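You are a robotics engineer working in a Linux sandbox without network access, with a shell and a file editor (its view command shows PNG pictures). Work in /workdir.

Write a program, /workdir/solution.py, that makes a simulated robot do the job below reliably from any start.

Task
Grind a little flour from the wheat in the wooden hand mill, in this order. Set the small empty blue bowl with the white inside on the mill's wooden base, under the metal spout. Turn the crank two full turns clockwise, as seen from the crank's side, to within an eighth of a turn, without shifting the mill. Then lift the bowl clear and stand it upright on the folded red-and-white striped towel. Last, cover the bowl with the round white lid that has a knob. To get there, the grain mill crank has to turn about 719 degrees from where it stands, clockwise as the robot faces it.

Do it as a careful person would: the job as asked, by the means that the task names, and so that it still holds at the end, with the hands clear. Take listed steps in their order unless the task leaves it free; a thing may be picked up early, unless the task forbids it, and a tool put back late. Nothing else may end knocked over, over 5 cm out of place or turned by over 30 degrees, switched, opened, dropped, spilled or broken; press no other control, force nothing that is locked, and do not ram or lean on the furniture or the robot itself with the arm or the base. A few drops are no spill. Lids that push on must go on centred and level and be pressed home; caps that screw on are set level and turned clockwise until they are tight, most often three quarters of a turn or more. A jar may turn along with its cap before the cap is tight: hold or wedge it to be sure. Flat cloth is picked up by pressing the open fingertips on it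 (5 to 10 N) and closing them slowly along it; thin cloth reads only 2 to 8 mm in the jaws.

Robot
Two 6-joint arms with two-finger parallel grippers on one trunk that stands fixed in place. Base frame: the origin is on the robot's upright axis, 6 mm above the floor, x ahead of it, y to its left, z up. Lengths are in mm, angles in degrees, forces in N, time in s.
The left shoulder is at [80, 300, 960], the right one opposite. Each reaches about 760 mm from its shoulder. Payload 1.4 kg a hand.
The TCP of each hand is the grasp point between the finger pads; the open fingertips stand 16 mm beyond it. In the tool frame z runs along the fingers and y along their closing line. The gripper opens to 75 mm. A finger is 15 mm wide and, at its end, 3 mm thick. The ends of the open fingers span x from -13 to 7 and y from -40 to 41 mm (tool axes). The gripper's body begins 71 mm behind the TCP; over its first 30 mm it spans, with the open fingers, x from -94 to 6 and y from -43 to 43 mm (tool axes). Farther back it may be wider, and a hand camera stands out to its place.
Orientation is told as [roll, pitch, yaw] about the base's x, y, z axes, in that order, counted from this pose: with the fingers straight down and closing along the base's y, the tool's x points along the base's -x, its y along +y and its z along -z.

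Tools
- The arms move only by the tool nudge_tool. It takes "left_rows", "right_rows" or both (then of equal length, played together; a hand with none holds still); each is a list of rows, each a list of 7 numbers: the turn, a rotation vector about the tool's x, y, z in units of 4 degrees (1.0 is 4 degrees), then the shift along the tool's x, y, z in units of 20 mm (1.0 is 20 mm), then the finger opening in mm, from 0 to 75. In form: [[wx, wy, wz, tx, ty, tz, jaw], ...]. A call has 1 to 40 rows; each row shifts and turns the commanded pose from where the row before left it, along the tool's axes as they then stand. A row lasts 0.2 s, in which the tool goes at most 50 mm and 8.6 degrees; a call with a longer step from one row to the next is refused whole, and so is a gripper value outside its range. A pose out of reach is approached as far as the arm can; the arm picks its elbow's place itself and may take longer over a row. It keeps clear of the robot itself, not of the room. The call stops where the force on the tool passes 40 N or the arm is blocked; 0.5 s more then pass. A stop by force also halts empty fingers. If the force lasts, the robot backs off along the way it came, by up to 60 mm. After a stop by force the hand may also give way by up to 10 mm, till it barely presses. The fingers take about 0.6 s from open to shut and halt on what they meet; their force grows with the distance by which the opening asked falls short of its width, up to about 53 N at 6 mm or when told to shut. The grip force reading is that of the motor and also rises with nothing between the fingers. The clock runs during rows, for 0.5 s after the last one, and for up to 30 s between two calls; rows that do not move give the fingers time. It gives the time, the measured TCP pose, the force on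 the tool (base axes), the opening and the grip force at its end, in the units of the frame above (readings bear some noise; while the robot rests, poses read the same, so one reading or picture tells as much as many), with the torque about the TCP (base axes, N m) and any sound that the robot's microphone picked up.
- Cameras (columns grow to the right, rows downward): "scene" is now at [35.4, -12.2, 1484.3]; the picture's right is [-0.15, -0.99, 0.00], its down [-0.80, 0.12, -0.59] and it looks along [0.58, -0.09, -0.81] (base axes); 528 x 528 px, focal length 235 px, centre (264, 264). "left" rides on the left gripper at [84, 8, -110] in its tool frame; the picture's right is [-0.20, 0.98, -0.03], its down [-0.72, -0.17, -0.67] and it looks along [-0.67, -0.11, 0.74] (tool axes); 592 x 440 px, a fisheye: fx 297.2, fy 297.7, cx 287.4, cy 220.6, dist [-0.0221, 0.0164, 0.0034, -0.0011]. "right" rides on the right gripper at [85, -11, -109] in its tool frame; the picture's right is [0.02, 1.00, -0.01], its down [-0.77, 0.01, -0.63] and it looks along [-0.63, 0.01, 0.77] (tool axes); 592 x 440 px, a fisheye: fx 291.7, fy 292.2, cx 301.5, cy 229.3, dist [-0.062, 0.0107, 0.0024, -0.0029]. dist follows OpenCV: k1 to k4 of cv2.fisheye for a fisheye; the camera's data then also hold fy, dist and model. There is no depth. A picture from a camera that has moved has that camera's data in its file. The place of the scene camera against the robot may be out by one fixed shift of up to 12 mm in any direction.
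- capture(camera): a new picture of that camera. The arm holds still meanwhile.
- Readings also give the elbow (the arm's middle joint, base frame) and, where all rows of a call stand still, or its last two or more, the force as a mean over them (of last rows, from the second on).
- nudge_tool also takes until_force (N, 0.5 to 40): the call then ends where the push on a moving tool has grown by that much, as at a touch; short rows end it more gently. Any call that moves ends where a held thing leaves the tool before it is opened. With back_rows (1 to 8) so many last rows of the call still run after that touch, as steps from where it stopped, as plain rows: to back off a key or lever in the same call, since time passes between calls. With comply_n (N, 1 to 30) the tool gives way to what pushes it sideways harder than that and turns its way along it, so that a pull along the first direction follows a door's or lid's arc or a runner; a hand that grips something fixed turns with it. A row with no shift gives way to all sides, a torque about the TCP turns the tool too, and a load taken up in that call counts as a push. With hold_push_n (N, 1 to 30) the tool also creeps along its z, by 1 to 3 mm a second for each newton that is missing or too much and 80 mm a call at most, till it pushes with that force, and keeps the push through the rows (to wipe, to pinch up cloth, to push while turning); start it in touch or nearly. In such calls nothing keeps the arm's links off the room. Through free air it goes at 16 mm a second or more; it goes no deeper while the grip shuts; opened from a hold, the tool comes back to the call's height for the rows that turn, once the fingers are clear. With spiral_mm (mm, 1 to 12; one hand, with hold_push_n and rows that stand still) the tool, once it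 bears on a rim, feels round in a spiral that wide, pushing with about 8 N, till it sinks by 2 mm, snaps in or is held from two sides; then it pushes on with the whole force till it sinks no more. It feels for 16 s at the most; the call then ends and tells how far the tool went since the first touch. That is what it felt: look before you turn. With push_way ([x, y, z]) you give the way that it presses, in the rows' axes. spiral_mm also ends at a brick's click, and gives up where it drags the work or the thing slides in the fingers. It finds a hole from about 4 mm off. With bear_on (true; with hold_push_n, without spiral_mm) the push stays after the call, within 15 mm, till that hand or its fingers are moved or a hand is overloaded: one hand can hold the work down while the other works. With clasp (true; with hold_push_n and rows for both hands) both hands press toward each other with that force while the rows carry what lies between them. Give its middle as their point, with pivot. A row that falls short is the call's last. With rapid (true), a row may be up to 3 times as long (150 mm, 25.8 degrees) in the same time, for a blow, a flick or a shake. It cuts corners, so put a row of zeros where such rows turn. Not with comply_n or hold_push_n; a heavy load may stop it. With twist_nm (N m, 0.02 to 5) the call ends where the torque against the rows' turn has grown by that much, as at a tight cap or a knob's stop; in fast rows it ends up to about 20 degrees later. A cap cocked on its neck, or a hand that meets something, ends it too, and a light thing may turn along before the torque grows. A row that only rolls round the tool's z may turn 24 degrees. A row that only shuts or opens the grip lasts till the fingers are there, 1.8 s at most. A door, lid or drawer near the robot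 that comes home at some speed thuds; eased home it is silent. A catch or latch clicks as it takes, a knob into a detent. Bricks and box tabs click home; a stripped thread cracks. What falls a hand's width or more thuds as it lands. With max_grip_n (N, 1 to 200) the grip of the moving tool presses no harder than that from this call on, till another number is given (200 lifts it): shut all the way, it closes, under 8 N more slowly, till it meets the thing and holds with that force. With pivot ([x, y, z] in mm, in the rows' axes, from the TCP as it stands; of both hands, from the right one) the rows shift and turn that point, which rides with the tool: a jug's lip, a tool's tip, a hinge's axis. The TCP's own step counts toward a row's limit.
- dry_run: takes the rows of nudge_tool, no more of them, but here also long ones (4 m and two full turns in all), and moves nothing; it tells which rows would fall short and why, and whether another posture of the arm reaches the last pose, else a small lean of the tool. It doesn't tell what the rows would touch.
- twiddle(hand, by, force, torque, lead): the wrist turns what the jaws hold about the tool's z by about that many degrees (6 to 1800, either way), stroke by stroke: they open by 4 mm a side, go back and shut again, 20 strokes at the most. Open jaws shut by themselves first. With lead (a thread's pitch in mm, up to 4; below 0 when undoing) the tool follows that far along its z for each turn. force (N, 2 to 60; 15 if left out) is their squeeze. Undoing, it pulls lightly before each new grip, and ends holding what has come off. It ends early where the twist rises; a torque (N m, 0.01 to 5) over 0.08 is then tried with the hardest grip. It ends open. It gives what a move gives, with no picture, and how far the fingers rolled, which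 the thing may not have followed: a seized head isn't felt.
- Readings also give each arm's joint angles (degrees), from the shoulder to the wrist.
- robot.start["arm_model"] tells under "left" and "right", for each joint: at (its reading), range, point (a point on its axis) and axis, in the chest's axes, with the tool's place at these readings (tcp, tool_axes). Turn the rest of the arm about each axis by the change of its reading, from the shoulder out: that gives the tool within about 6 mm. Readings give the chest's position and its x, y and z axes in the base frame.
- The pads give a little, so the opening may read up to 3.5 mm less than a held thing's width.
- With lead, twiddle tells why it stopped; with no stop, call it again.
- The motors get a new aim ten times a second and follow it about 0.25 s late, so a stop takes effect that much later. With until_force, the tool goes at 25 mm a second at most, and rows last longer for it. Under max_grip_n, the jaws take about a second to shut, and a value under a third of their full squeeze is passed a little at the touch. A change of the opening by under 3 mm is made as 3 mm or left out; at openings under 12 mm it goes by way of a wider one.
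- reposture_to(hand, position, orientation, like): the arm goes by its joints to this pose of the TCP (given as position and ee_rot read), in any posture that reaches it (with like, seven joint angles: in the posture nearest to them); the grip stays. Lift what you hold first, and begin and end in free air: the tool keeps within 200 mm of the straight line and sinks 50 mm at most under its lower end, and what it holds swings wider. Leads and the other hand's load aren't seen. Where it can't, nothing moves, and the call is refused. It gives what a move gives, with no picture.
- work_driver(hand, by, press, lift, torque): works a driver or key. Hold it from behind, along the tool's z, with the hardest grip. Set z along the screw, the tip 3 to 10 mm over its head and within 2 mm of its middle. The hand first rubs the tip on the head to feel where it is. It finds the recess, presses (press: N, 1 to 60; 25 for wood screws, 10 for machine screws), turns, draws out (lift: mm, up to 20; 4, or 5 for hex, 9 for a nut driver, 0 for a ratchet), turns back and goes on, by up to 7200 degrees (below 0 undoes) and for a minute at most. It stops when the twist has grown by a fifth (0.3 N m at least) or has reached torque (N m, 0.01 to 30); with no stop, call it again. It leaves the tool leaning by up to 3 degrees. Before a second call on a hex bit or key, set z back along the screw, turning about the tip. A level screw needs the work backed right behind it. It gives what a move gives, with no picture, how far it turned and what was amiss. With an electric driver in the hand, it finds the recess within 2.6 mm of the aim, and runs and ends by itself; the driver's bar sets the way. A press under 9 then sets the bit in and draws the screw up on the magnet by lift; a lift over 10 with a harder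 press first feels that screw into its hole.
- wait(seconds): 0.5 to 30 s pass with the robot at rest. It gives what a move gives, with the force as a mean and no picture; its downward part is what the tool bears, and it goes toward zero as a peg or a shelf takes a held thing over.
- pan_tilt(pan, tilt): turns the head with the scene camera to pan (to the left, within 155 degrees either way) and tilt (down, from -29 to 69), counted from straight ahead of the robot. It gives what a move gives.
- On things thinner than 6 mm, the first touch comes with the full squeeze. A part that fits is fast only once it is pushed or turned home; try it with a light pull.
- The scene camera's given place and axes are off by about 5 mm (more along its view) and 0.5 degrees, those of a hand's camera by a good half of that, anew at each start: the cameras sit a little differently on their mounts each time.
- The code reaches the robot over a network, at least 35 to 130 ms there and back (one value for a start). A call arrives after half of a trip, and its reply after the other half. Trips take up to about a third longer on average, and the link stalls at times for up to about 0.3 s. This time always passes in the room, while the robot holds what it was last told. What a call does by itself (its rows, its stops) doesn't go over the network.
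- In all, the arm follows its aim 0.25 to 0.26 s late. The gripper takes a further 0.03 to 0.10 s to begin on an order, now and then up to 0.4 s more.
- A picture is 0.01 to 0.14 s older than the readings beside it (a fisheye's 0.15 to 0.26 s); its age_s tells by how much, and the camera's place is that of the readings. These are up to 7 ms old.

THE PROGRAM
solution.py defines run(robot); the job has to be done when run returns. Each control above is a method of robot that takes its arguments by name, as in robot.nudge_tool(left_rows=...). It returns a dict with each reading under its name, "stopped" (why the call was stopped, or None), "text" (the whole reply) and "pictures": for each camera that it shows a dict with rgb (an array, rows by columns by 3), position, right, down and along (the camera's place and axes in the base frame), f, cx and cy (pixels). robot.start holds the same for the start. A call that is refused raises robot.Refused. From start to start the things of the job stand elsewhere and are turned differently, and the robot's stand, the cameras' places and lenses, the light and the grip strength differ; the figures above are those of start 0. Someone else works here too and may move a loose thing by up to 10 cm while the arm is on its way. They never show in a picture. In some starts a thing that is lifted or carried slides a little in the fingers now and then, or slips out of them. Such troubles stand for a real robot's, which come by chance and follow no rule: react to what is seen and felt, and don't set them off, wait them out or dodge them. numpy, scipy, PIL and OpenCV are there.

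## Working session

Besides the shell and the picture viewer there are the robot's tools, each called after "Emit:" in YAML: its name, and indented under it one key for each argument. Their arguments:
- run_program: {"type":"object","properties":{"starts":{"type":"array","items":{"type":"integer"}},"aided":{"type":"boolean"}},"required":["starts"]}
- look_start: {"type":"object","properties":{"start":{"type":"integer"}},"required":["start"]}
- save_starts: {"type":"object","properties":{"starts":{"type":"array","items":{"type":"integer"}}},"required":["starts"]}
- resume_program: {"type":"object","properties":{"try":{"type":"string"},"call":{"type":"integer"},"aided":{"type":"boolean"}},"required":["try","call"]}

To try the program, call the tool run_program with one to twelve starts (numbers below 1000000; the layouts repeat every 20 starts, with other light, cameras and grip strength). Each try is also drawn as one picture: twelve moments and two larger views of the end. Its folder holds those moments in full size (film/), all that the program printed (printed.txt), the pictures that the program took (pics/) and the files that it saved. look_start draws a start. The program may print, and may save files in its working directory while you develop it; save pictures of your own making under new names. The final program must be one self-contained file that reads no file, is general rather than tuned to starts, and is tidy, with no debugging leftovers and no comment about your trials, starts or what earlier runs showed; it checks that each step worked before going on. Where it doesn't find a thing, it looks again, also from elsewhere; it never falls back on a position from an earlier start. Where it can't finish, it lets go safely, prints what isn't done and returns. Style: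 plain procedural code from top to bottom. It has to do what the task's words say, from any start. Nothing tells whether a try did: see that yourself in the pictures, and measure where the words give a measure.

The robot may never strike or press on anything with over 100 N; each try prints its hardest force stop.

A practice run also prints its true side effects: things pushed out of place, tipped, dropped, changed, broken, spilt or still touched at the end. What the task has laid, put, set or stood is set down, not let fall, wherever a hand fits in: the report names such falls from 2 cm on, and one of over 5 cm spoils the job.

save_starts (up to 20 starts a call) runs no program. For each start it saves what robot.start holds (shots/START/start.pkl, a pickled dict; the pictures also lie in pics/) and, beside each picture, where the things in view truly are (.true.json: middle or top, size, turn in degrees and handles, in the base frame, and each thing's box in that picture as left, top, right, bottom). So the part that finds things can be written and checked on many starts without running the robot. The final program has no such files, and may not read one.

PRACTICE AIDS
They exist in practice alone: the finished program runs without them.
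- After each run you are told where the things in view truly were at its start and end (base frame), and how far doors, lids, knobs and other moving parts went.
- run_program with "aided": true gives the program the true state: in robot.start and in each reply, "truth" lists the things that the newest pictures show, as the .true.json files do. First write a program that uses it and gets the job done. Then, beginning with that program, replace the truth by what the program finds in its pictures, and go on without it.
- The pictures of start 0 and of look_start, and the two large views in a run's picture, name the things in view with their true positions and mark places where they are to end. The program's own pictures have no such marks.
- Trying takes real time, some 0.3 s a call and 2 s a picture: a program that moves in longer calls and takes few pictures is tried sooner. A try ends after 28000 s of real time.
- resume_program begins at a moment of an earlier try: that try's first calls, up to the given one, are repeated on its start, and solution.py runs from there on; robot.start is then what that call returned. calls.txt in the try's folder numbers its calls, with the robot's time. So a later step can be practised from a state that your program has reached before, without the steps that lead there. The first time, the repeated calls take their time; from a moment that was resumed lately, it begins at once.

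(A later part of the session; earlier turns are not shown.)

View /workdir/dev/t.png

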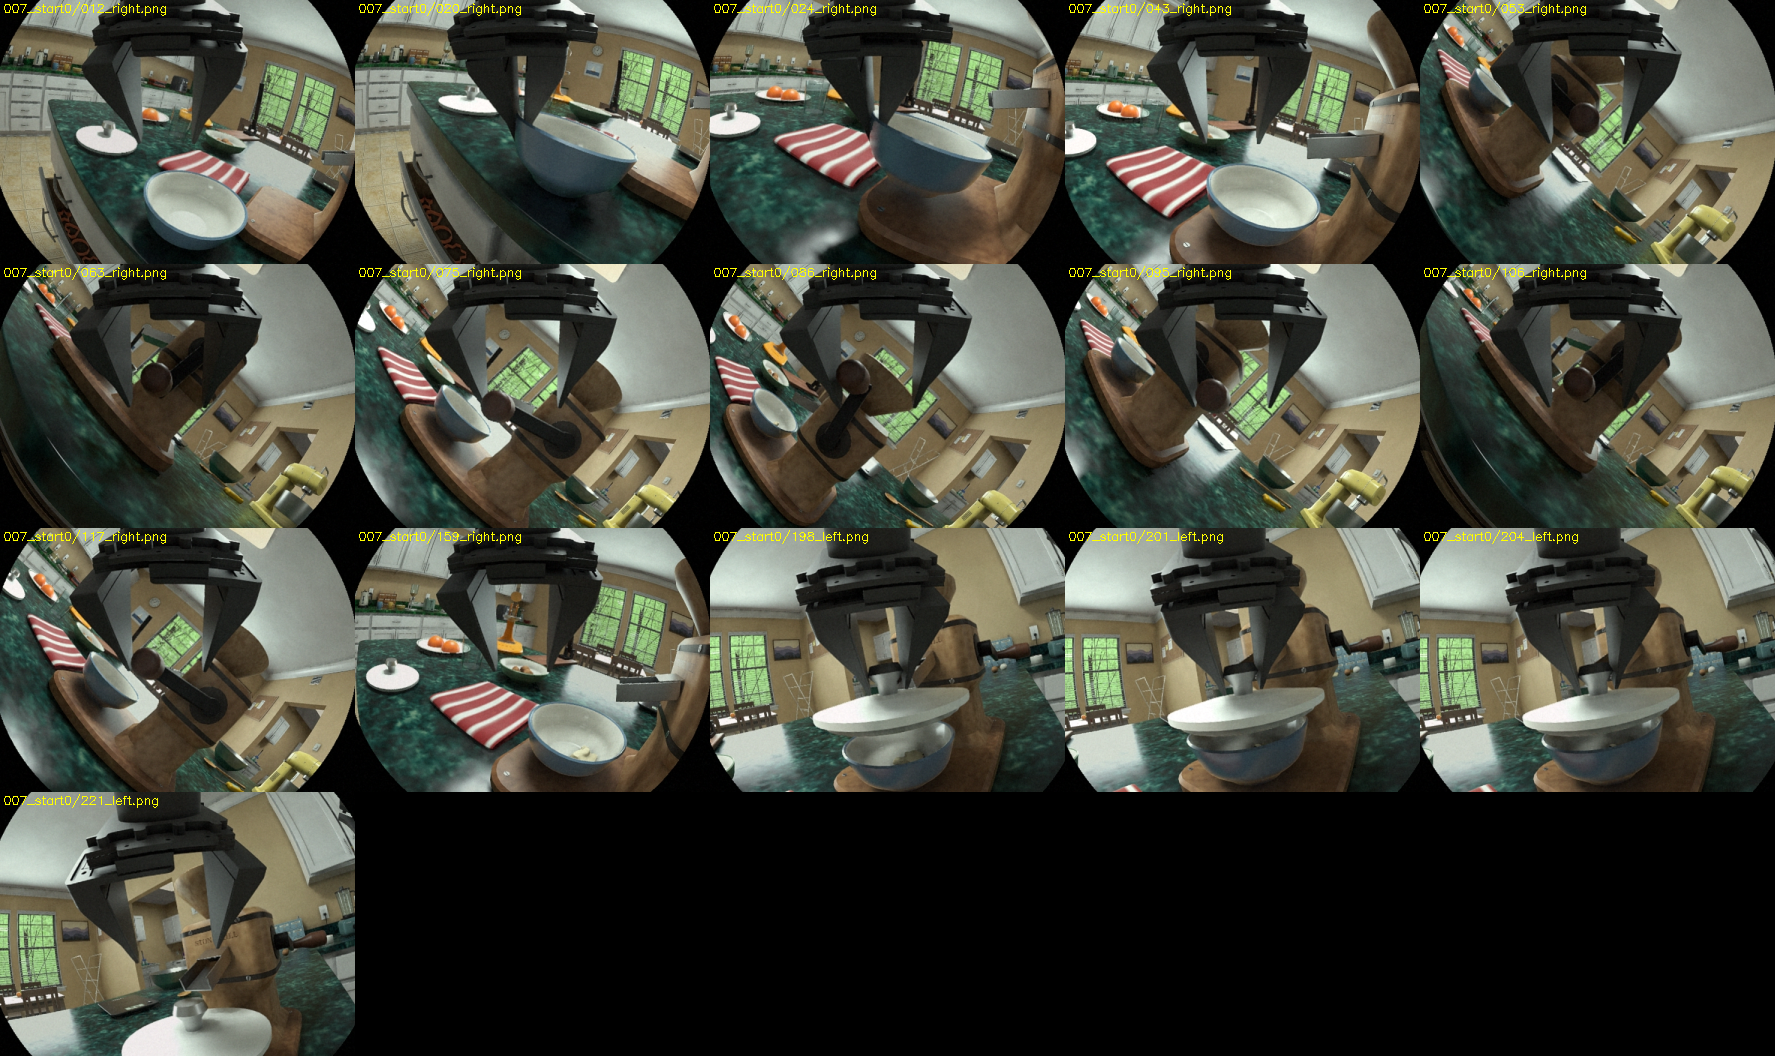

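```bash
cd /workdir && cat src/a_head.py src/b_see.py
```

```text
"""Grinds flour in the hand mill, then stands the bowl on the towel and covers it.

Lengths are in mm and angles in degrees. A pose is a pair (position, axes). The things
are described at a nominal size; the size of this workplace is measured on the mill.
"""
from types import SimpleNamespace

import cv2
import numpy as np
from scipy.spatial.transform import Rotation

UP = np.array([0.0, 0.0, 1.0])
FLAT = np.array([1.0, 1.0, 0.0])
FINGERS_DOWN = np.diag([-1.0, 1.0, -1.0])

# The arms. Joints: swing, shoulder, elbow, wrist pitch, wrist yaw, roll.
ARM_BASE = {"left": np.array([60.0, 300.0, 960.0]), "right": np.array([60.0, -300.0, 960.0])}
SHOULDER_OUT, UPPER_ARM, FOREARM, ELBOW_BEND, WRIST_LINK = 20.0, 264.0, 252.2, 13.76, 74.0
WRIST_TO_TCP = np.array([43.9, 0.0, 166.4])
JOINT_LOW = np.array([-140.0, -87.0, 24.0, -87.0, -87.0, -110.0])
JOINT_HIGH = np.array([140.0, 117.0, 174.0, 87.0, 87.0, 110.0])

# Balls (x, y, z, radius) in the tool frame that cover one shut finger and the hand's body.
FINGER_BALLS = np.array([[-8, 1, 12, 5], [3, 1, 12, 5], [-22, 4, -10, 7], [0, 4, -10, 7],
                         [-40, 10, -35, 12], [-5, 10, -35, 12],
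                         [-75, 14, -58, 15], [-40, 14, -58, 15], [-6, 14, -58, 15]], float)
BODY_BALLS = np.array([[-75, -28, -85, 20], [-75, 28, -85, 20], [-12, -28, -85, 20],
                       [-12, 28, -85, 20], [-44, 0, -115, 33], [-44, 0, -160, 35],
                       [35, 0, -116, 10]], float)

# The things. The mill's frame lies on the counter below the bowl's place under the spout,
# x along the crank's axle and away from the crank, y toward the spout's side.
COUNTER_HEIGHT, FLOOR = 916.0, -6.0
MILL_BASE_TOP = 22.0
CRANK_CENTRE = np.array([-122.0, -120.0, 149.0])
CRANK_RADIUS = 75.0
BOWL_PROFILE = [(31, 0), (40, 10), (48, 20), (53, 30), (56, 40), (57.6, 49.5)]
BOWL_HEIGHT = 50.0
LID_RADIUS, LID_EDGE, LID_KNOB = 67.0, 10.0, 35.0
TOWEL_HALF, TOWEL_TOP = (81.0, 72.0), 14.0
CRANK_TURN = 720.0


# ---------------------------------------------------------------- geometry

def turn(axis, angle):
    """Rotation matrices about a coordinate axis."""
    vector = np.multiply.outer(angle, np.eye(3)["xyz".index(axis)])
    return Rotation.from_rotvec(vector, degrees=True).as_matrix()


def rotation(vector):
    return Rotation.from_rotvec(vector, degrees=True).as_matrix()


def rotation_vector(axes):
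    return Rotation.from_matrix(axes).as_rotvec(degrees=True)


def length(vectors):
    return np.linalg.norm(vectors, axis=-1)


def unit(vectors):
    return vectors / (length(vectors)[..., None] + 1e-9)


def lean_of(axes):
    """How far the z axis leans from the upright."""
    return np.degrees(np.arccos(np.clip(axes[..., 2, 2], -1, 1)))


def point_of(job, name, local):
    """Where a point of a thing's nominal shape lies in the base frame."""
    position, axes = job.things[name]
    return position + job.scale * np.asarray(local, float) @ axes.T


def crank_pose(job, angle):
    """The crank's frame: on the axle, with the handle's middle on its -y axis."""
    return point_of(job, "mill", CRANK_CENTRE), job.things["mill"][1] @ turn("x", angle)


def forward(hand, joints):
    """TCP positions, tool axes, and the shoulder, elbow and two wrist points."""
    q = np.atleast_2d(joints)
    swing = turn("z", q[:, 0])
    pitch = q[:, 1:4].sum(axis=1)
    points = [ARM_BASE[hand] + SHOULDER_OUT * swing[:, :, 0]]
    for link, angle in ((UPPER_ARM, q[:, 1]), (FOREARM, q[:, 1] + q[:, 2] - ELBOW_BEND),
                        (WRIST_LINK, pitch)):
        angle = np.radians(angle)[:, None]
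        points.append(points[-1] + link * (swing[:, :, 0] * np.sin(angle) + UP * np.cos(angle)))
    axes = swing @ turn("y", pitch - 180) @ turn("x", -q[:, 4]) @ FINGERS_DOWN @ turn("z", q[:, 5])
    return points[-1] + axes @ WRIST_TO_TCP, axes, points


def inverse(hand, position, axes):
    """Joint angles for tool poses; out of reach, the elbow comes out beyond its limit."""
    position = np.atleast_2d(position)
    axes = np.broadcast_to(axes, (len(position), 3, 3))
    wrist = position - axes @ WRIST_TO_TCP - ARM_BASE[hand]
    swing = np.arctan2(wrist[:, 1], wrist[:, 0])
    local = turn("z", -np.degrees(swing)) @ axes
    pitch = np.arctan2(local[:, 0, 2], local[:, 2, 2]) % (2 * np.pi)
    yaw = np.arcsin(np.clip(-local[:, 1, 2], -1, 1))
    roll = np.arctan2(local[:, 1, 0], local[:, 1, 1])
    out = length(wrist * FLAT) - SHOULDER_OUT - WRIST_LINK * np.sin(pitch)
    high = wrist[:, 2] - WRIST_LINK * np.cos(pitch)
    cosine = (out ** 2 + high ** 2 - UPPER_ARM ** 2 - FOREARM ** 2) / (2 * UPPER_ARM * FOREARM)
    bend = np.arccos(np.clip(cosine, -1, 1))
    shoulder = np.arctan2(out, high) - np.arctan2(FOREARM * np.sin(bend),
                                                  UPPER_ARM + FOREARM * np.cos(bend))
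    elbow = bend + np.radians(ELBOW_BEND)
    return np.degrees(np.stack([swing, shoulder, elbow, pitch - shoulder - elbow, yaw, roll], -1))


def slack(joints):
    """How far the joints stay from their nearest limit."""
    return np.minimum(joints - JOINT_LOW, JOINT_HIGH - joints).min(axis=-1)


# ---------------------------------------------------------------- cameras

def project(view, points):
    """Pixel coordinates of points in the base frame."""
    local = (points - view.eye) @ view.axes
    if view.dist is None:
        gain = 1 / np.maximum(local[..., 2], 1e-3)
    else:
        off_axis = np.hypot(local[..., 0], local[..., 1]) + 1e-9
        angle = np.arctan2(off_axis, local[..., 2])
        gain = angle * np.polyval(view.dist, np.minimum(angle, 1.4) ** 2) / off_axis
    return view.centre + view.focal * local[..., :2] * gain[..., None]


def rays(view, pixels):
    """Directions in the base frame in which pixels look."""
    plane = (pixels - view.centre) / view.focal
    angle = np.arctan(length(plane))
    if view.dist is not None:
        for _ in range(10):
            angle = length(plane) / np.polyval(view.dist, np.minimum(angle, 1.4) ** 2)
    return np.column_stack([unit(plane) * np.sin(angle)[:, None], np.cos(angle)]) @ view.axes.T


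def sample(image, pixels):
    """Values of an image at rows of pixels; zero outside it."""
    return cv2.remap(image, pixels.astype(np.float32), None, cv2.INTER_LINEAR)


def view_of(picture):
    """A picture with its camera; 'clear' is zero where the room is hidden."""
    axes = np.column_stack([picture["right"], picture["down"], picture["along"]])
    fisheye = picture.get("model") == "fisheye"
    return SimpleNamespace(
        rgb=np.ascontiguousarray(picture["rgb"]), eye=np.array(picture["position"], float),
        axes=Rotation.from_matrix(axes).as_matrix(),
        focal=np.array([picture["f"], picture.get("fy", picture["f"])]),
        centre=np.array([picture["cx"], picture["cy"]]) - 0.5,
        dist=[*picture["dist"][::-1], 1.0] if fisheye else None,
        clear=np.ones(picture["rgb"].shape[:2], np.float32))


def hide(view, points, margin=9):
    """Marks the part of a view that a convex body covers."""
    hull = cv2.convexHull(project(view, points).clip(-2000, 2000).round().astype(np.int32))
    cv2.fillConvexPoly(view.clear, hull, 0)
    cv2.polylines(view.clear, [hull], True, 0, margin)


def straight_edges(view):
    """For each straight edge: the normal of its plane of sight, its direction, its length."""
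    grey = cv2.cvtColor(view.rgb, cv2.COLOR_RGB2GRAY)
    ends = cv2.createLineSegmentDetector().detect(grey)[0].reshape(-1, 2, 2).astype(float)
    size = length(ends[:, 1] - ends[:, 0])
    keep = (size > 10) & (sample(view.clear, ends).min(axis=1) > 0.5)
    first, second = rays(view, ends[keep, 0]), rays(view, ends[keep, 1])
    return unit(np.cross(first, second)), unit(first + second), size[keep]


def room_axes(edges, guesses, trust):
    """The room's axes as a view shows them: those along which most straight edges run."""
    normals, middles, sizes = edges

    def misses(axes):
        sines = np.sqrt(np.maximum(1 - (middles @ axes) ** 2, 0.05))
        return np.degrees(normals @ axes) / sines, sines

    start = guesses[np.argmax(np.exp(-misses(guesses)[0] ** 2 / 6).sum(axis=2) @ sizes)]
    change = np.zeros(3)
    for width in (2, 2, 1.5, 1, 1, 0.7, 0.5, 0.5, 0.4, 0.4):
        axes = rotation(change) @ start
        miss, sines = misses(axes)
        weight = (np.exp(-0.5 * (miss / np.hypot(width, 22 / sizes)[:, None]) ** 2)
                  / np.hypot(0.5, 22 / sizes)[:, None] ** 2)
        slope = np.cross(axes.T[None], normals[:, None]) / sines[..., None]
        stiffness = np.einsum("nk,nki,nkj->ij", weight, slope, slope) + trust * np.eye(3)
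        pull = np.einsum("nk,nki->i", weight * miss, slope) + trust * change
        change -= 1.3 * np.linalg.solve(stiffness, pull)
    return rotation(change) @ start


def scene_view(job):
    return view_of(job.robot.capture(camera="scene")["pictures"]["scene"])


def hand_view(job, hand):
    """A hand camera's view, set right by the room's edges, which also give the hand's skew."""
    job.reply = job.robot.wait(seconds=0.5)
    view = view_of(job.robot.capture(camera=hand)["pictures"][hand])
    position, axes = tool_pose(job, hand)
    half = job.reply[hand + "_width"] / 2
    finger = np.array([[x, half + y, z] for z, xs, ys in ((17, (-13, 8), (-1, 4)),
                                                          (-50, (-90, 12), (-1, 29)),
                                                          (-66, (-90, 12), (-1, 29)))
                       for x in xs for y in ys])
    body = [[x, y, z] for x in (-94, 10) for y in (-70, 0, 70) for z in (-58, -95, -150)]
    for part in (finger, finger * [1, -1, 1], body):
        hide(view, position + part @ axes.T)
    rows, columns = np.indices(view.clear.shape)
    view.clear[np.hypot(columns - view.centre[0], rows - view.centre[1]) > view.focal[0]] = 0

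    errors = 2.0 * (np.indices((9, 9, 9)).reshape(3, -1).T - 4)
    guesses = rotation(errors[length(errors) < 9]) @ job.room
    correction = job.room @ room_axes(straight_edges(view), guesses, 0.3).T
    job.skew[hand] = axes.T @ correction @ axes
    view.eye, view.axes = position + correction @ (view.eye - position), correction @ view.axes
    return view
```

```bash
cd /workdir && cat src/c_move.py
```

```text
# ---------------------------------------------------------------- keeping clear

def solids(job, leave_out):
    """Rounded boxes (pose, centre, half sizes, corner radius) that cover the known things."""
    shapes = {
        "mill": [((0, -60, 10), (90, 130, 12), 45), ((0, -120, 100), (63, 53, 100), 19),
                 ((0, -105, 232), (60, 60, 32), 60), ((0, -42, 138), (20, 32, 20), 2),
                 ((-72, -120, 149), (14, 24, 24), 2)],
        "crank": [((42, -35, 0), (6, 50, 9), 2), ((3, -75, 0), (33, 15, 15), 12)],
        "bowl": [((0, 0, 36), (58, 58, 14), 58), ((0, 0, 11), (46, 46, 11), 46)],
        "lid": [((0, 0, 6), (67, 67, 6), 67), ((0, 0, 22), (16, 16, 22), 16)],
        "towel": [((0, 0, 7), (*TOWEL_HALF, 7), 2)],
    }
    poses = dict(job.things)
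    if "mill" in poses:
        poses["crank"] = crank_pose(job, job.crank)
    return [(pose, *shape) for name, pose in poses.items() if name not in leave_out
            for shape in shapes[name]]


def arm_balls(job, hand, joints, jaw):
    """Centres (posture, ball, xyz) and radii of balls that cover the arm, hand and load."""
    position, axes, (shoulder, elbow, wrist, hand_root) = forward(hand, joints)
    finger = FINGER_BALLS + [0, jaw / 2, 0, 0]
    balls = np.vstack([finger, finger * [1, -1, 1, 1], BODY_BALLS, [*job.lens[hand], 17],
                       job.load[hand]])
    motor = hand_root - 60 * (axes @ turn("z", -np.atleast_2d(joints)[:, 5]))[:, :, 0]
    links = [(shoulder + 2 * elbow) / 3, elbow, (2 * elbow + wrist) / 3, (elbow + 2 * wrist) / 3,
             wrist, motor]
    on_hand = position[:, None] + balls[:, :3] @ (axes @ job.skew[hand]).transpose(0, 2, 1)
    centres = np.concatenate([on_hand, np.stack(links, axis=1)], axis=1)
    return centres, np.append(balls[:, 3], [42.0] * len(links))


def clearance(job, hand, joints, jaw, leave_out=()):
    """The least gap between the arm and the counter or the things on it, for each posture."""
    centres, radii = arm_balls(job, hand, joints, jaw)
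    gap = centres[..., 2] - job.counter
    for (position, axes), centre, half, corner in solids(job, leave_out):
        beyond = np.abs((centres - position) @ axes / job.scale - centre) - half
        side = beyond[..., :2] + corner
        side = length(np.maximum(side, 0)) + np.minimum(side.max(axis=-1), 0) - corner
        top = beyond[..., 2]
        distance = (np.hypot(np.maximum(side, 0), np.maximum(top, 0))
                    + np.minimum(np.maximum(side, top), 0))
        gap = np.minimum(gap, distance * job.scale)
    return (gap - radii).min(axis=1)


def awkwardness(job, hand, positions, axes, jaw, leave_out):
    """A cost for each tool pose; 1000 or more where it is out of reach or in collision."""
    joints = inverse(hand, positions, axes)
    room = slack(joints)
    gap = clearance(job, hand, joints, jaw, leave_out)
    return (1000.0 * ((room < 0) | (gap < 0)) + 0.02 * np.maximum(25 - room, 0) ** 2
            + 0.08 * np.maximum(14 - gap, 0) ** 2 + (joints[:, 4:] ** 2).sum(axis=1) / 1500)


# ---------------------------------------------------------------- moving

def tool_pose(job, hand):
    """The pose of a hand as its motors read it."""
    axes = Rotation.from_euler("xyz", job.reply[hand + "_ee_rot"], degrees=True).as_matrix()
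    return np.array(job.reply[hand + "_position"], float), axes @ FINGERS_DOWN


def play(job, hand, positions, axes, **options):
    """Sends a hand through poses, one to a row. False if the robot stopped on the way."""
    positions = np.vstack([job.aim[hand][0], positions])
    axes = np.concatenate([job.aim[hand][1][None], axes])
    turns = rotation_vector(axes[:-1].transpose(0, 2, 1) @ axes[1:])
    shifts = np.einsum("nji,nj->ni", axes[:-1], np.diff(positions, axis=0))
    rows = np.column_stack([turns / 4, shifts / 20, np.full(len(turns), job.jaw[hand])]).tolist()
    for first in range(0, len(rows), 40):
        job.reply = job.robot.nudge_tool(**{hand + "_rows": rows[first:first + 40]}, **options)
        last = min(first + 40, len(rows))
        job.aim[hand] = positions[last], axes[last]
        if job.reply["stopped"]:
            print(job.reply["stopped"])
            job.aim[hand] = tool_pose(job, hand)
            return False
    return True


def glide(job, hand, position, axes=None, step=12.0):
    """Moves a hand along a straight line, by at most step in a row."""
    start, start_axes = job.aim[hand]
    swing = np.zeros(3) if axes is None else rotation_vector(start_axes.T @ axes)
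    count = int(max(length(position - start) / step, length(swing) / 6)) + 1
    part = np.arange(1, count + 1)[:, None] / count
    return play(job, hand, start + part * (position - start), start_axes @ rotation(part * swing))


def trim(job, hand, position):
    """Makes up for the way by which friction leaves the hand short of a position."""
    for _ in range(2):
        short = position - tool_pose(job, hand)[0]
        if 1.2 < length(short) < 15 and not glide(job, hand, job.aim[hand][0] + short):
            return False
    return True


def set_jaw(job, hand, opening, force=200):
    """Opens or shuts the fingers where the hand stands, and gives the opening they reach."""
    job.jaw[hand] = opening
    position, axes = job.aim[hand]
    play(job, hand, [position] * 3, [axes] * 3, max_grip_n=force)
    return job.reply[hand + "_width"]


def joint_path(hand, corners):
    """Postures, one to a row, along straight lines in joint space."""
    path = []
    for start, end in zip(corners[:-1], corners[1:]):
        positions, axes, _ = forward(hand, np.linspace(start, end, 9))
        way = 8 * length(np.diff(positions, axis=0)).max()
        swing = 8 * length(rotation_vector(axes[:-1].transpose(0, 2, 1) @ axes[1:])).max()
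        count = int(max(way / 22, swing / 6, np.abs(end - start).max() / 6)) + 1
        path.append(np.linspace(start, end, count + 1)[1:])
    return np.vstack(path)


def travel(job, hand, position, axes):
    """Takes a hand to a pose by a way that keeps clear, and keeps its load level."""
    start, end = inverse(hand, *job.aim[hand])[0], inverse(hand, position, axes)[0]
    loaded = len(job.load[hand]) > 0
    wanted = np.minimum(clearance(job, hand, [start, end], job.jaw[hand]) - 2, 15 if loaded else 45)
    upright = job.aim[hand][1][2]
    best_cost, best_path = np.inf, None
    for attempt in range(150):
        corners = [start, end]
        if attempt:
            parts = np.array([[job.random.uniform(0, 0.5)], [job.random.uniform(0.5, 1)]])
            via, via_axes, _ = forward(hand, start + parts * (end - start))
            inward = unit((ARM_BASE[hand] - via) * FLAT)
            lift, draw, side = job.random.uniform(0, 15 + attempt, (3, 2, 1))
            via += lift * UP + draw * inward + (side - side.mean()) * np.cross(UP, inward)
            corners[1:1] = list(np.clip(inverse(hand, via, via_axes), JOINT_LOW, JOINT_HIGH))
        path = joint_path(hand, corners)
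        positions, path_axes, _ = forward(hand, path)
        from_ends = length(positions[:, None] - [job.aim[hand][0], position])
        needed = np.minimum((wanted + 0.15 * from_ends).min(axis=1), 15 if loaded else 45)
        lack = max((needed - clearance(job, hand, path, job.jaw[hand])).max(), 0)
        if loaded:
            lean = np.degrees(np.arccos(np.clip(path_axes[:, 2] @ upright, -1, 1)))
            lack += max(lean.max() - lean[-1] - 8, 0)
        cost = len(path) + 4 * lack
        if cost < best_cost:
            best_cost, best_path = cost, (positions, path_axes)
        if lack == 0:
            break
    return play(job, hand, *best_path)


def raise_hands(job):
    """Lifts both hands from beside the counter to above its height, close to the robot."""
    for hand, base in ARM_BASE.items():
        position = job.aim[hand][0]
        outward = unit((position - base) * FLAT)
        glide(job, hand, base + 215 * outward + 75 * UP, step=25)


def park(job, hand, sights, rank=0):
    """Folds an arm up where it hides least of the given points from the scene camera."""
    postures = np.array([[swing, *fold, 0, 0] for swing in range(-45, 46, 15)
                         for fold in ((-45, 120, 60), (-60, 135, 25), (-68, 150, 0))], float)
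    centres, radii = arm_balls(job, hand, postures, 75)
    offsets = centres - job.eye
    angles = np.arccos(np.clip(unit(offsets) @ unit(np.asarray(sights) - job.eye).T, -1, 1))
    free = np.degrees(angles.min(axis=2) - radii / length(offsets)).min(axis=1)
    inward = -np.sign(ARM_BASE[hand][1]) * postures[:, 0]
    merit = (np.minimum(free, 16) - 0.03 * np.abs(inward + 15)
             - np.maximum(50 - clearance(job, hand, postures, 75), 0))
    posture = postures[np.argsort(-merit)[rank]]
    if np.abs(posture - inverse(hand, *job.aim[hand])[0]).max() > 3:
        positions, axes, _ = forward(hand, posture)
        travel(job, hand, positions[0], axes[0])
```

```bash
cd /workdir && cat src/d_steps.py dev/stub.py
```

```text
# ---------------------------------------------------------------- picking up and setting down

OPENING = {"bowl": 42.0, "lid": 66.0}
SQUEEZE = {"bowl": 35.0, "lid": 35.0}
LOOK_HEIGHT = 65.0


def grasps(job, name):
    """Tool poses in a thing's own frame that hold it, each with a cost."""
    found = []
    for tilt in range(25, 74, 4):
        axes = turn("y", -tilt) @ FINGERS_DOWN
        cost = ((tilt - 38) / 15) ** 2
        if name == "lid":
            found.append((cost, (job.scale * LID_KNOB * UP - axes @ [-4, 0, 2], axes)))
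            continue
        for side in (1, -1):
            wall = np.array([0, side * 53.0, BOWL_HEIGHT]) * job.scale - 10 * UP
            found.append((cost, (wall, turn("x", -side * 13) @ axes)))
    return found


def reach_for(job, hand, name, grasp, pose, hover, tips=(0,), near=None):
    """The best (cost, tool pose) that has a round thing at a pose with the given grasp.

    The thing may be turned about its own axis, and tipped by tips where reach demands it.
    The tool must also be able to stand off by hover; near favours a tool orientation.
    """
    spin, tip = (grid.ravel() for grid in np.meshgrid(np.arange(0, 360, 4), tips))
    heading = np.degrees(np.arctan2(grasp[1][1, 2], grasp[1][0, 2]))
    frames = pose[1] @ turn("z", spin) @ turn("y", -tip) @ turn("z", -heading)
    positions = pose[0] + frames @ grasp[0]
    axes = frames @ grasp[1] @ job.skew[hand].T
    cost = np.full(len(spin), 3000.0)
    able = slack(inverse(hand, positions, axes)) > 0
    if able.any():
        cost[able] = 0.3 * tip[able] + 0.05 * tip[able] ** 2 + np.maximum(
            *[awkwardness(job, hand, positions[able] + offset, axes[able], OPENING[name], [name])
              for offset in (0, hover)])
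    if near is not None:
        cost += 0.25 * length(rotation_vector(near.T @ axes))
    best = np.argmin(cost)
    return cost[best], (positions[best], axes[best])


def place_on(job, support):
    """The pose in which a load stands on a support, and the way from there to where it waits."""
    local, hover = {"mill": ([0, 3, MILL_BASE_TOP], [-10, 22, 22]),
                    "towel": ([*job.towel_spot, TOWEL_TOP], [0, 0, 25]),
                    "bowl": ([0, 0, BOWL_HEIGHT - 6], [0, 0, 42])}[support]
    return (point_of(job, support, local), np.eye(3)), job.things[support][1] @ hover


TIPS = (0, 3, 6, 9, 12, 15)


def plan_transfer(job, name, place, hover):
    """The (cost, hand, grasp) that best suits both picking a thing up and setting it down."""
    plans = []
    for hand in ARM_BASE:
        for cost, grasp in grasps(job, name):
            cost += reach_for(job, hand, name, grasp, place, hover, TIPS)[0]
            if cost < 1000:
                cost += reach_for(job, hand, name, grasp, job.things[name], LOOK_HEIGHT * UP)[0]
            plans.append((cost, hand, grasp))
    return min(plans, key=lambda plan: plan[0])


def choose_towel_spot(job):
    """The spot nearest to the towel's middle that both the bowl and the lid can be brought to."""
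    middle, axes = job.things["towel"]
    ways = [unit((base - middle) * FLAT) @ axes for base in ARM_BASE.values()]
    spots = [np.zeros(2)] + [shift * way[:2] for shift in (14, 28) for way in [*ways, unit(sum(ways))]]
    costs = []
    for job.towel_spot in spots:
        place, hover = place_on(job, "towel")
        rim = place[0] + job.scale * BOWL_HEIGHT * UP, place[1]
        costs.append(length(job.towel_spot) ** 2 / 100 + plan_transfer(job, "bowl", place, hover)[0]
                     + plan_transfer(job, "lid", rim, hover)[0])
        if costs[0] < 4:
            break
    job.towel_spot = spots[np.argmin(costs)]


def see_load(job, hand, name, grasp, view):
    """The grasp as it really is, by the held thing's pose in the view; None if it isn't there."""
    position, axes = tool_pose(job, hand)
    axes = axes @ job.skew[hand]
    frame = axes @ grasp[1].T
    job.things[name] = position - frame @ grasp[0], frame
    if not refit(job, view, name, held=True):
        return None
    origin, frame = job.things[name]
    around = turn("z", np.arange(0, 360, 30))[:, :, 0]
    balls = np.vstack([around * radius + height * UP for radius, height in LOAD_RINGS[name]])
    local = (point_of(job, name, balls) - position) @ axes
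    job.load[hand] = np.column_stack([local, np.full(len(local), 5.0)])
    return (position - origin) @ frame, frame.T @ axes


def pick_up(job, hand, name, grasp):
    """Looks closely at a thing, grips and lifts it. Gives the grasp as seen, or None."""
    job.jaw[hand] = OPENING[name]
    axes = None
    for look in range(4):
        cost, (position, axes) = reach_for(job, hand, name, grasp, job.things[name],
                                           LOOK_HEIGHT * UP, near=axes)
        if cost >= 2000 or look == 3:
            return None
        if look and length(position + LOOK_HEIGHT * UP - tool_pose(job, hand)[0]) < 15:
            break
        if not (travel(job, hand, position + LOOK_HEIGHT * UP, axes)
                and refit(job, hand_view(job, hand), name)):
            return None
    if not (glide(job, hand, position + 35 * UP, axes) and glide(job, hand, position, step=8)
            and trim(job, hand, position)):
        return None
    width = set_jaw(job, hand, 0, SQUEEZE[name])
    print("width", width, (tool_pose(job, hand)[0]-position).round(1))
    if not glide(job, hand, position + 22 * UP, step=6):
        return None
    return see_load(job, hand, name, grasp, hand_view(job, hand))


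def set_down(job, hand, name, grasp, support):
    """Carries the held thing over its support, looks at both, and lowers it until it rests."""
    axes = None
    for look in range(4):
        place, hover = place_on(job, support)
        cost, (position, axes) = reach_for(job, hand, name, grasp, place, hover, TIPS, axes)
        if cost >= 2000:
            return False
        if look and (look == 3 or length(position + hover - tool_pose(job, hand)[0]) < 10):
            break
        job.things.pop(name)
        if not travel(job, hand, position + hover, axes):
            return False
        view = hand_view(job, hand)
        grasp = see_load(job, hand, name, grasp, view)
        if grasp is None or not refit(job, view, support):
            return False
    if not (glide(job, hand, position + 16 * UP, axes, step=6) and trim(job, hand, position + 16 * UP)):
        return False
    log=[]
    for k in range(8):
        glide(job, hand, job.aim[hand][0] - (10 if k==0 else 3) * UP)
        log.append((round(float((job.aim[hand][0]-position)[2]),1),*(tool_pose(job, hand)[0]-position).round(1).tolist(), job.reply[hand+'_wrist_force'][2]))
    print('lower',log)
    glide(job, hand, job.aim[hand][0] * FLAT + tool_pose(job, hand)[0] * UP)
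    job.things[name] = place
    return True


def let_go(job, hand, opening):
    job.load[hand] = np.zeros((0, 4))
    set_jaw(job, hand, opening)
    glide(job, hand, job.aim[hand][0] + LOOK_HEIGHT * UP)


def transfer(job, name, support):
    survey(job, [name, support])
    if support == "towel":
        choose_towel_spot(job)
    cost, hand, grasp = plan_transfer(job, name, *place_on(job, support))
    print(name, support, hand, round(cost,1), round(180-lean_of(grasp[1])))
    grasp = pick_up(job, hand, name, grasp)
    done = grasp is not None and set_down(job, hand, name, grasp, support)
    let_go(job, hand, OPENING[name])
    if done:
        refit(job, hand_view(job, hand), name)
    return done


def stroke_poses(job, hand, style, start, end):
    """Tool poses that hold the crank's handle and roll with it from one angle to another."""
    tilt, roll = style
    angles = np.linspace(start, end, int(abs(end - start) / 5) + 2)
    centre, frames = crank_pose(job, angles)
    axes = frames @ turn("x", roll - (start + end) / 2) @ turn("y", -tilt) @ FINGERS_DOWN
    handles = centre - CRANK_RADIUS * job.scale * frames[:, :, 1]
    return handles - axes @ [-8, 0, -2], axes @ job.skew[hand].T


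def plan_crank(job):
    plans = []
    back = -55 * job.things["mill"][1][:, 0]
    for hand in ARM_BASE:
        for style in [(tilt, roll) for tilt in range(45, 81, 5) for roll in range(-30, 31, 15)]:
            strokes = [stroke_poses(job, hand, style, job.crank + a, job.crank + a + 90) for a in range(0, 360, 90)]
            positions, axes = (np.concatenate(part) for part in zip(*strokes))
            cost = awkwardness(job, hand, np.vstack([positions, positions[[0,-1]]+back]), np.concatenate([axes,axes[[0,-1]]]), 60, ["crank"]).max()
            plans.append((cost + ((style[0]-62)/10)**2, hand, style))
    return min(plans, key=lambda plan: plan[0])


def grind(job):
    survey(job, ["mill", "bowl"])
    cost, hand, style = plan_crank(job)
    print('crank',cost,hand,style)
    back = -55 * job.things["mill"][1][:, 0]
    goal = job.crank + CRANK_TURN
    job.jaw[hand] = 60
    positions, axes = stroke_poses(job, hand, style, job.crank, job.crank + 90)
    travel(job, hand, positions[0] + back, axes[0])
    refit(job, hand_view(job, hand), "mill")
    for end in goal - np.arange(630, -1, -90):
        positions, axes = stroke_poses(job, hand, style, job.crank, end)
        glide(job, hand, positions[0], axes[0]); 
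        refit(job, hand_view(job, hand), "mill")
        positions, axes = stroke_poses(job, hand, style, job.crank, end)
        glide(job, hand, positions[0], axes[0]); trim(job, hand, positions[0])
        w = set_jaw(job, hand, 0, 12)
        play(job, hand, positions[1:], axes[1:])
        print('stroke', round(job.crank,1), w, job.reply[hand+'_width'], (tool_pose(job, hand)[0]-positions[-1]).round(1), job.reply[hand+'_wrist_force'])
        job.crank = end
        set_jaw(job, hand, 60, 12)
    glide(job, hand, job.aim[hand][0] + back)
    refit(job, hand_view(job, hand), "mill")


def survey(job, names):
    sights = [pose[0] for pose in job.things.values()] or job.sights
    for hand in sorted(ARM_BASE, key=lambda hand: -length(job.aim[hand][0] - ARM_BASE[hand])):
        park(job, hand, sights)
    find_all(job, scene_view(job))


LOAD_RINGS = {"bowl": [(27, 5), (44, 22), (53, 45)], "lid": [(62, 7), (45, 5), (20, 5)]}

def run(robot):
    job = SimpleNamespace(robot=robot, reply=robot.start, random=np.random.default_rng(0),
                          things={}, crank=0.0, towel_spot=np.zeros(2), scale=1.08, counter=900,
                          aim={}, jaw={}, skew={}, lens={}, load={})
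    for hand in ARM_BASE:
        position, axes = job.aim[hand] = tool_pose(job, hand)
        job.lens[hand] = (robot.start["pictures"][hand]["position"] - position) @ axes
        job.jaw[hand], job.skew[hand], job.load[hand] = 75.0, np.eye(3), np.zeros((0, 4))
    view = view_of(robot.start["pictures"]["scene"])
    room = room_axes(straight_edges(view), turn("z", np.arange(90)), 1.0)
    job.room = turn("z", rotation_vector(room)[2])
    job.eye = view.eye
    pan = robot.start["head pan, tilt"][0]
    job.sights = view.eye * FLAT + 900 * UP + 650 * turn("z", pan + np.arange(-20, 31, 10))[:, :, 0]
    raise_hands(job)
    survey(job, [])
    for _ in range(3):
        if transfer(job, "bowl", "mill"): break
    grind(job)
    for _ in range(3):
        if transfer(job, "bowl", "towel"): break
    for _ in range(3):
        if transfer(job, "lid", "bowl"): break
    survey(job, [])

import pickle
NAMES={'bowl':'prep bowl','lid':'cereal dispenser lid','towel':'folded tea towel','mill':'grain mill'}
LOG=[]; TR={}
def true_pose(job,name):
    t=TR[NAMES[name]]; s=job.scale
    if name=='mill':
        F=turn('z',t['yaw']-180); return t['centre']-F@[0,-60,131]*s,F
    if name=='towel':
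        c=np.array(t['corners']); d=c[2]-c[1] if length(c[2]-c[1])>length(c[1]-c[0]) else c[1]-c[0]
        return np.array([*t['centre'][:2],job.counter]),turn('z',np.degrees(np.arctan2(d[1],d[0])))
    return t['centre']-UP*t['size'][2]/2,np.eye(3)
def keep(job,view,name,held):
    LOG.append(dict(view=vars(view).copy(),name=name,held=held,things=dict(job.things),crank=job.crank,scale=job.scale,counter=job.counter,truth=dict(TR),reply={k:v for k,v in job.reply.items() if k not in('pictures','truth','text')},skew=dict(job.skew)))
def find_all(job,view):
    job.scale=TR['grain mill']['size'][2]/262; job.counter=TR['grain mill']['foot_top_z'][0]; job.crank=TR['grain mill crank']['now']
    for n in NAMES: job.things[n]=true_pose(job,n)
    keep(job,view,'scene',False)
def refit(job,view,name,held=False):
    keep(job,view,name,held); p=true_pose(job,name); t=TR[NAMES[name]]
    print(' see',name,held,(p[0]-job.things[name][0]).round(1),t.get('tilt'),t.get('yaw'),[rotation_vector(k).round(1).tolist() for k in job.skew.values()])
    if held: return length(p[0]-job.things[name][0])<25
    job.things[name]=p; job.crank=TR['grain mill crank']['now']
    return True
_run=run
def run(robot):
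    class Spy:
        start=robot.start
        def __getattr__(s,k): return getattr(robot,k)
        def capture(s,**k):
            r=robot.capture(**k); TR.update({t['name']:t for t in r['truth']}); return r
    try: _run(Spy())
    finally: pickle.dump(LOG,open('log.pkl','wb'))
```

```bash
cd /workdir && ls runs runs/007_start0 && cut -c1-260 runs/007_start0/printed.txt | head -90
```

```text
runs:
002_start0
003_start0
004_start0
005_start0
006_start0
007_start0

runs/007_start0:
calls.txt
film
film.png
log.pkl
pics
printed.txt
solution.py
bowl mill right 0.2 39
 see bowl False [0. 0. 0.] 0 75.0 [[0.0, 0.0, 0.0], [2.1, -0.1, -2.1]]
width 3.5 [ 3.5 -1.7  0. ]
 see bowl True [-2.   3.6 -1.5] 5 76.0 [[0.0, 0.0, 0.0], [1.9, 0.0, -2.5]]
 see bowl True [-1.   6.  -0.2] 5 60.0 [[0.0, 0.0, 0.0], [-1.0, 3.4, -2.7]]
 see mill False [0. 0. 0.] 0 177.0 [[0.0, 0.0, 0.0], [-1.0, 3.4, -2.7]]
lower [(24.5, 3.4, 0.3, 21.5, -0.6), (21.5, 2.7, 0.1, 18.9, 0.4), (18.5, 2.1, 0.7, 15.3, -0.2), (15.5, 2.8, 0.7, 13.3, -0.4), (12.5, 2.5, 0.1, 9.6, 0.7), (9.5, 2.1, 0.7, 6.4, 0.3), (6.5, 3.1, 0.7, 4.9, 0.7), (3.5, 3.7, 0.8, 4.2, 3.2)]
 see bowl False [-0.   7.9  3.2] 0 58.0 [[0.0, 0.0, 0.0], [3.8, -0.0, 1.6]]
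crank 2.1791582900161353 right (60, 0)
 see mill False [0. 0. 0.] 0 177.0 [[0.0, 0.0, 0.0], [1.9, 0.3, -1.1]]
 see mill False [0. 0. 0.] 0 177.0 [[0.0, 0.0, 0.0], [1.1, 0.1, -1.7]]
stroke 0.7 24.2 24.2 [-5.   4.1  2.3] [-9.5, -3.0, 7.1]
 see mill False [0. 0. 0.] 0 177.0 [[0.0, 0.0, 0.0], [2.0, 0.0, -1.3]]
stroke 94.0 24.2 24.2 [ -3.2  -5.7 -14.3] [-2.8, 0.9, -0.8]
 see mill False [0. 0. 0.] 0 177.0 [[0.0, 0.0, 0.0], [1.3, -0.6, -1.6]]
stroke 164.1 24.2 24.2 [-6.8 11.1  1.9] [-4.3, 1.8, 3.7]
 see mill False [0. 0. 0.] 0 177.0 [[0.0, 0.0, 0.0], [1.0, -0.0, -1.8]]
stroke 258.6 24.4 24.2 [-6.1  1.  -5. ] [-5.2, -4.6, 2.8]
 see mill False [0. 0. 0.] 0 177.0 [[0.0, 0.0, 0.0], [0.8, 0.1, -1.6]]
stroke 370.0 24.2 24.2 [-5.3  2.8  2.6] [-4.3, -2.5, 3.6]
 see mill False [0. 0. 0.] 0 177.0 [[0.0, 0.0, 0.0], [1.5, 0.3, -1.2]]
stroke 452.3 24.2 24.2 [-3.8 -3.5 -7.5] [0.2, 0.2, 1.1]
 see mill False [0. 0. 0.] 0 177.0 [[0.0, 0.0, 0.0], [0.5, -0.7, -1.8]]
stroke 530.2 24.4 24.4 [-5.9 11.3  4.1] [-5.4, 1.2, 2.4]
 see mill False [0. 0. 0.] 0 177.0 [[0.0, 0.0, 0.0], [1.1, -0.4, -1.8]]
stroke 615.4 24.2 24.2 [-7.   2.2 -7.6] [-8.9, -5.0, 4.5]
 see mill False [0. 0. 0.] 0 177.0 [[0.0, 0.0, 0.0], [-1.1, -0.1, -1.2]]
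bowl towel right 0.3 43
 see bowl False [0. 0. 0.] 0 58.0 [[0.0, 0.0, 0.0], [4.7, 0.7, 1.9]]
 see bowl False [0. 0. 0.] 0 58.0 [[0.0, 0.0, 0.0], [4.8, 0.6, 1.3]]
 see bowl False [0. 0. 0.] 0 58.0 [[0.0, 0.0, 0.0], [4.4, 0.2, 1.4]]
bowl towel right 0.3 43
 see bowl False [0. 0. 0.] 0 58.0 [[0.0, 0.0, 0.0], [4.9, 0.7, 1.4]]
 see bowl False [0. 0. 0.] 0 58.0 [[0.0, 0.0, 0.0], [4.9, 0.5, 1.7]]
 see bowl False [0. 0. 0.] 0 58.0 [[0.0, 0.0, 0.0], [5.4, 1.0, 1.2]]
bowl towel right 0.2 43
 see bowl False [0. 0. 0.] 0 58.0 [[0.0, 0.0, 0.0], [5.4, 0.5, 1.5]]
 see bowl False [0. 0. 0.] 0 58.0 [[0.0, 0.0, 0.0], [5.2, 0.8, 1.2]]
 see bowl False [0. 0. 0.] 0 58.0 [[0.0, 0.0, 0.0], [4.8, 0.4, 0.9]]
lid bowl left 16.3 53
 see lid False [0. 0. 0.] 0 4.0 [[4.9, -0.8, 3.6], [4.8, 0.4, 0.9]]
width 28.2 [ 2.1 -0.4  1.5]
 see lid True [-1.2  1.1 -2.3] 3 4.0 [[0.8, -1.0, -0.8], [4.8, 0.4, 0.9]]
 see lid True [-0.2  2.3 -4.9] 3 -25.0 [[-0.2, -0.1, -0.8], [4.8, 0.4, 0.9]]
 see bowl False [0. 0. 0.] 0 58.0 [[-0.2, -0.1, -0.8], [4.8, 0.4, 0.9]]
 see lid True [-4.   2.5 -7.1] 2 -26.0 [[0.1, 0.0, -0.9], [4.8, 0.4, 0.9]]
 see bowl False [0. 0. 0.] 0 58.0 [[0.1, 0.0, -0.9], [4.8, 0.4, 0.9]]
 see lid True [-3.9  2.3 -7.1] 2 -26.0 [[0.2, 0.4, -0.8], [4.8, 0.4, 0.9]]
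 see bowl False [0. 0. 0.] 0 58.0 [[0.2, 0.4, -0.8], [4.8, 0.4, 0.9]]
lower [(12.3, -0.4, -1.0, 12.6, 0.7), (9.3, 0.7, -1.9, 12.2, 4.3), (6.3, 0.7, -2.0, 11.8, 3.1), (3.3, 0.8, -2.1, 11.7, 3.5), (0.3, 0.8, -2.1, 11.5, 4.2), (-2.7, 0.8, -2.3, 11.3, 4.7), (-5.7, 0.8, -2.4, 11.1, 6.1), (-8.7, 0.7, -2.4, 10.7, 6.7)]
 see lid False [-7.   3.   5.4] 0 -27.0 [[0.3, -0.1, -0.7], [4.8, 0.4, 0.9]]
```

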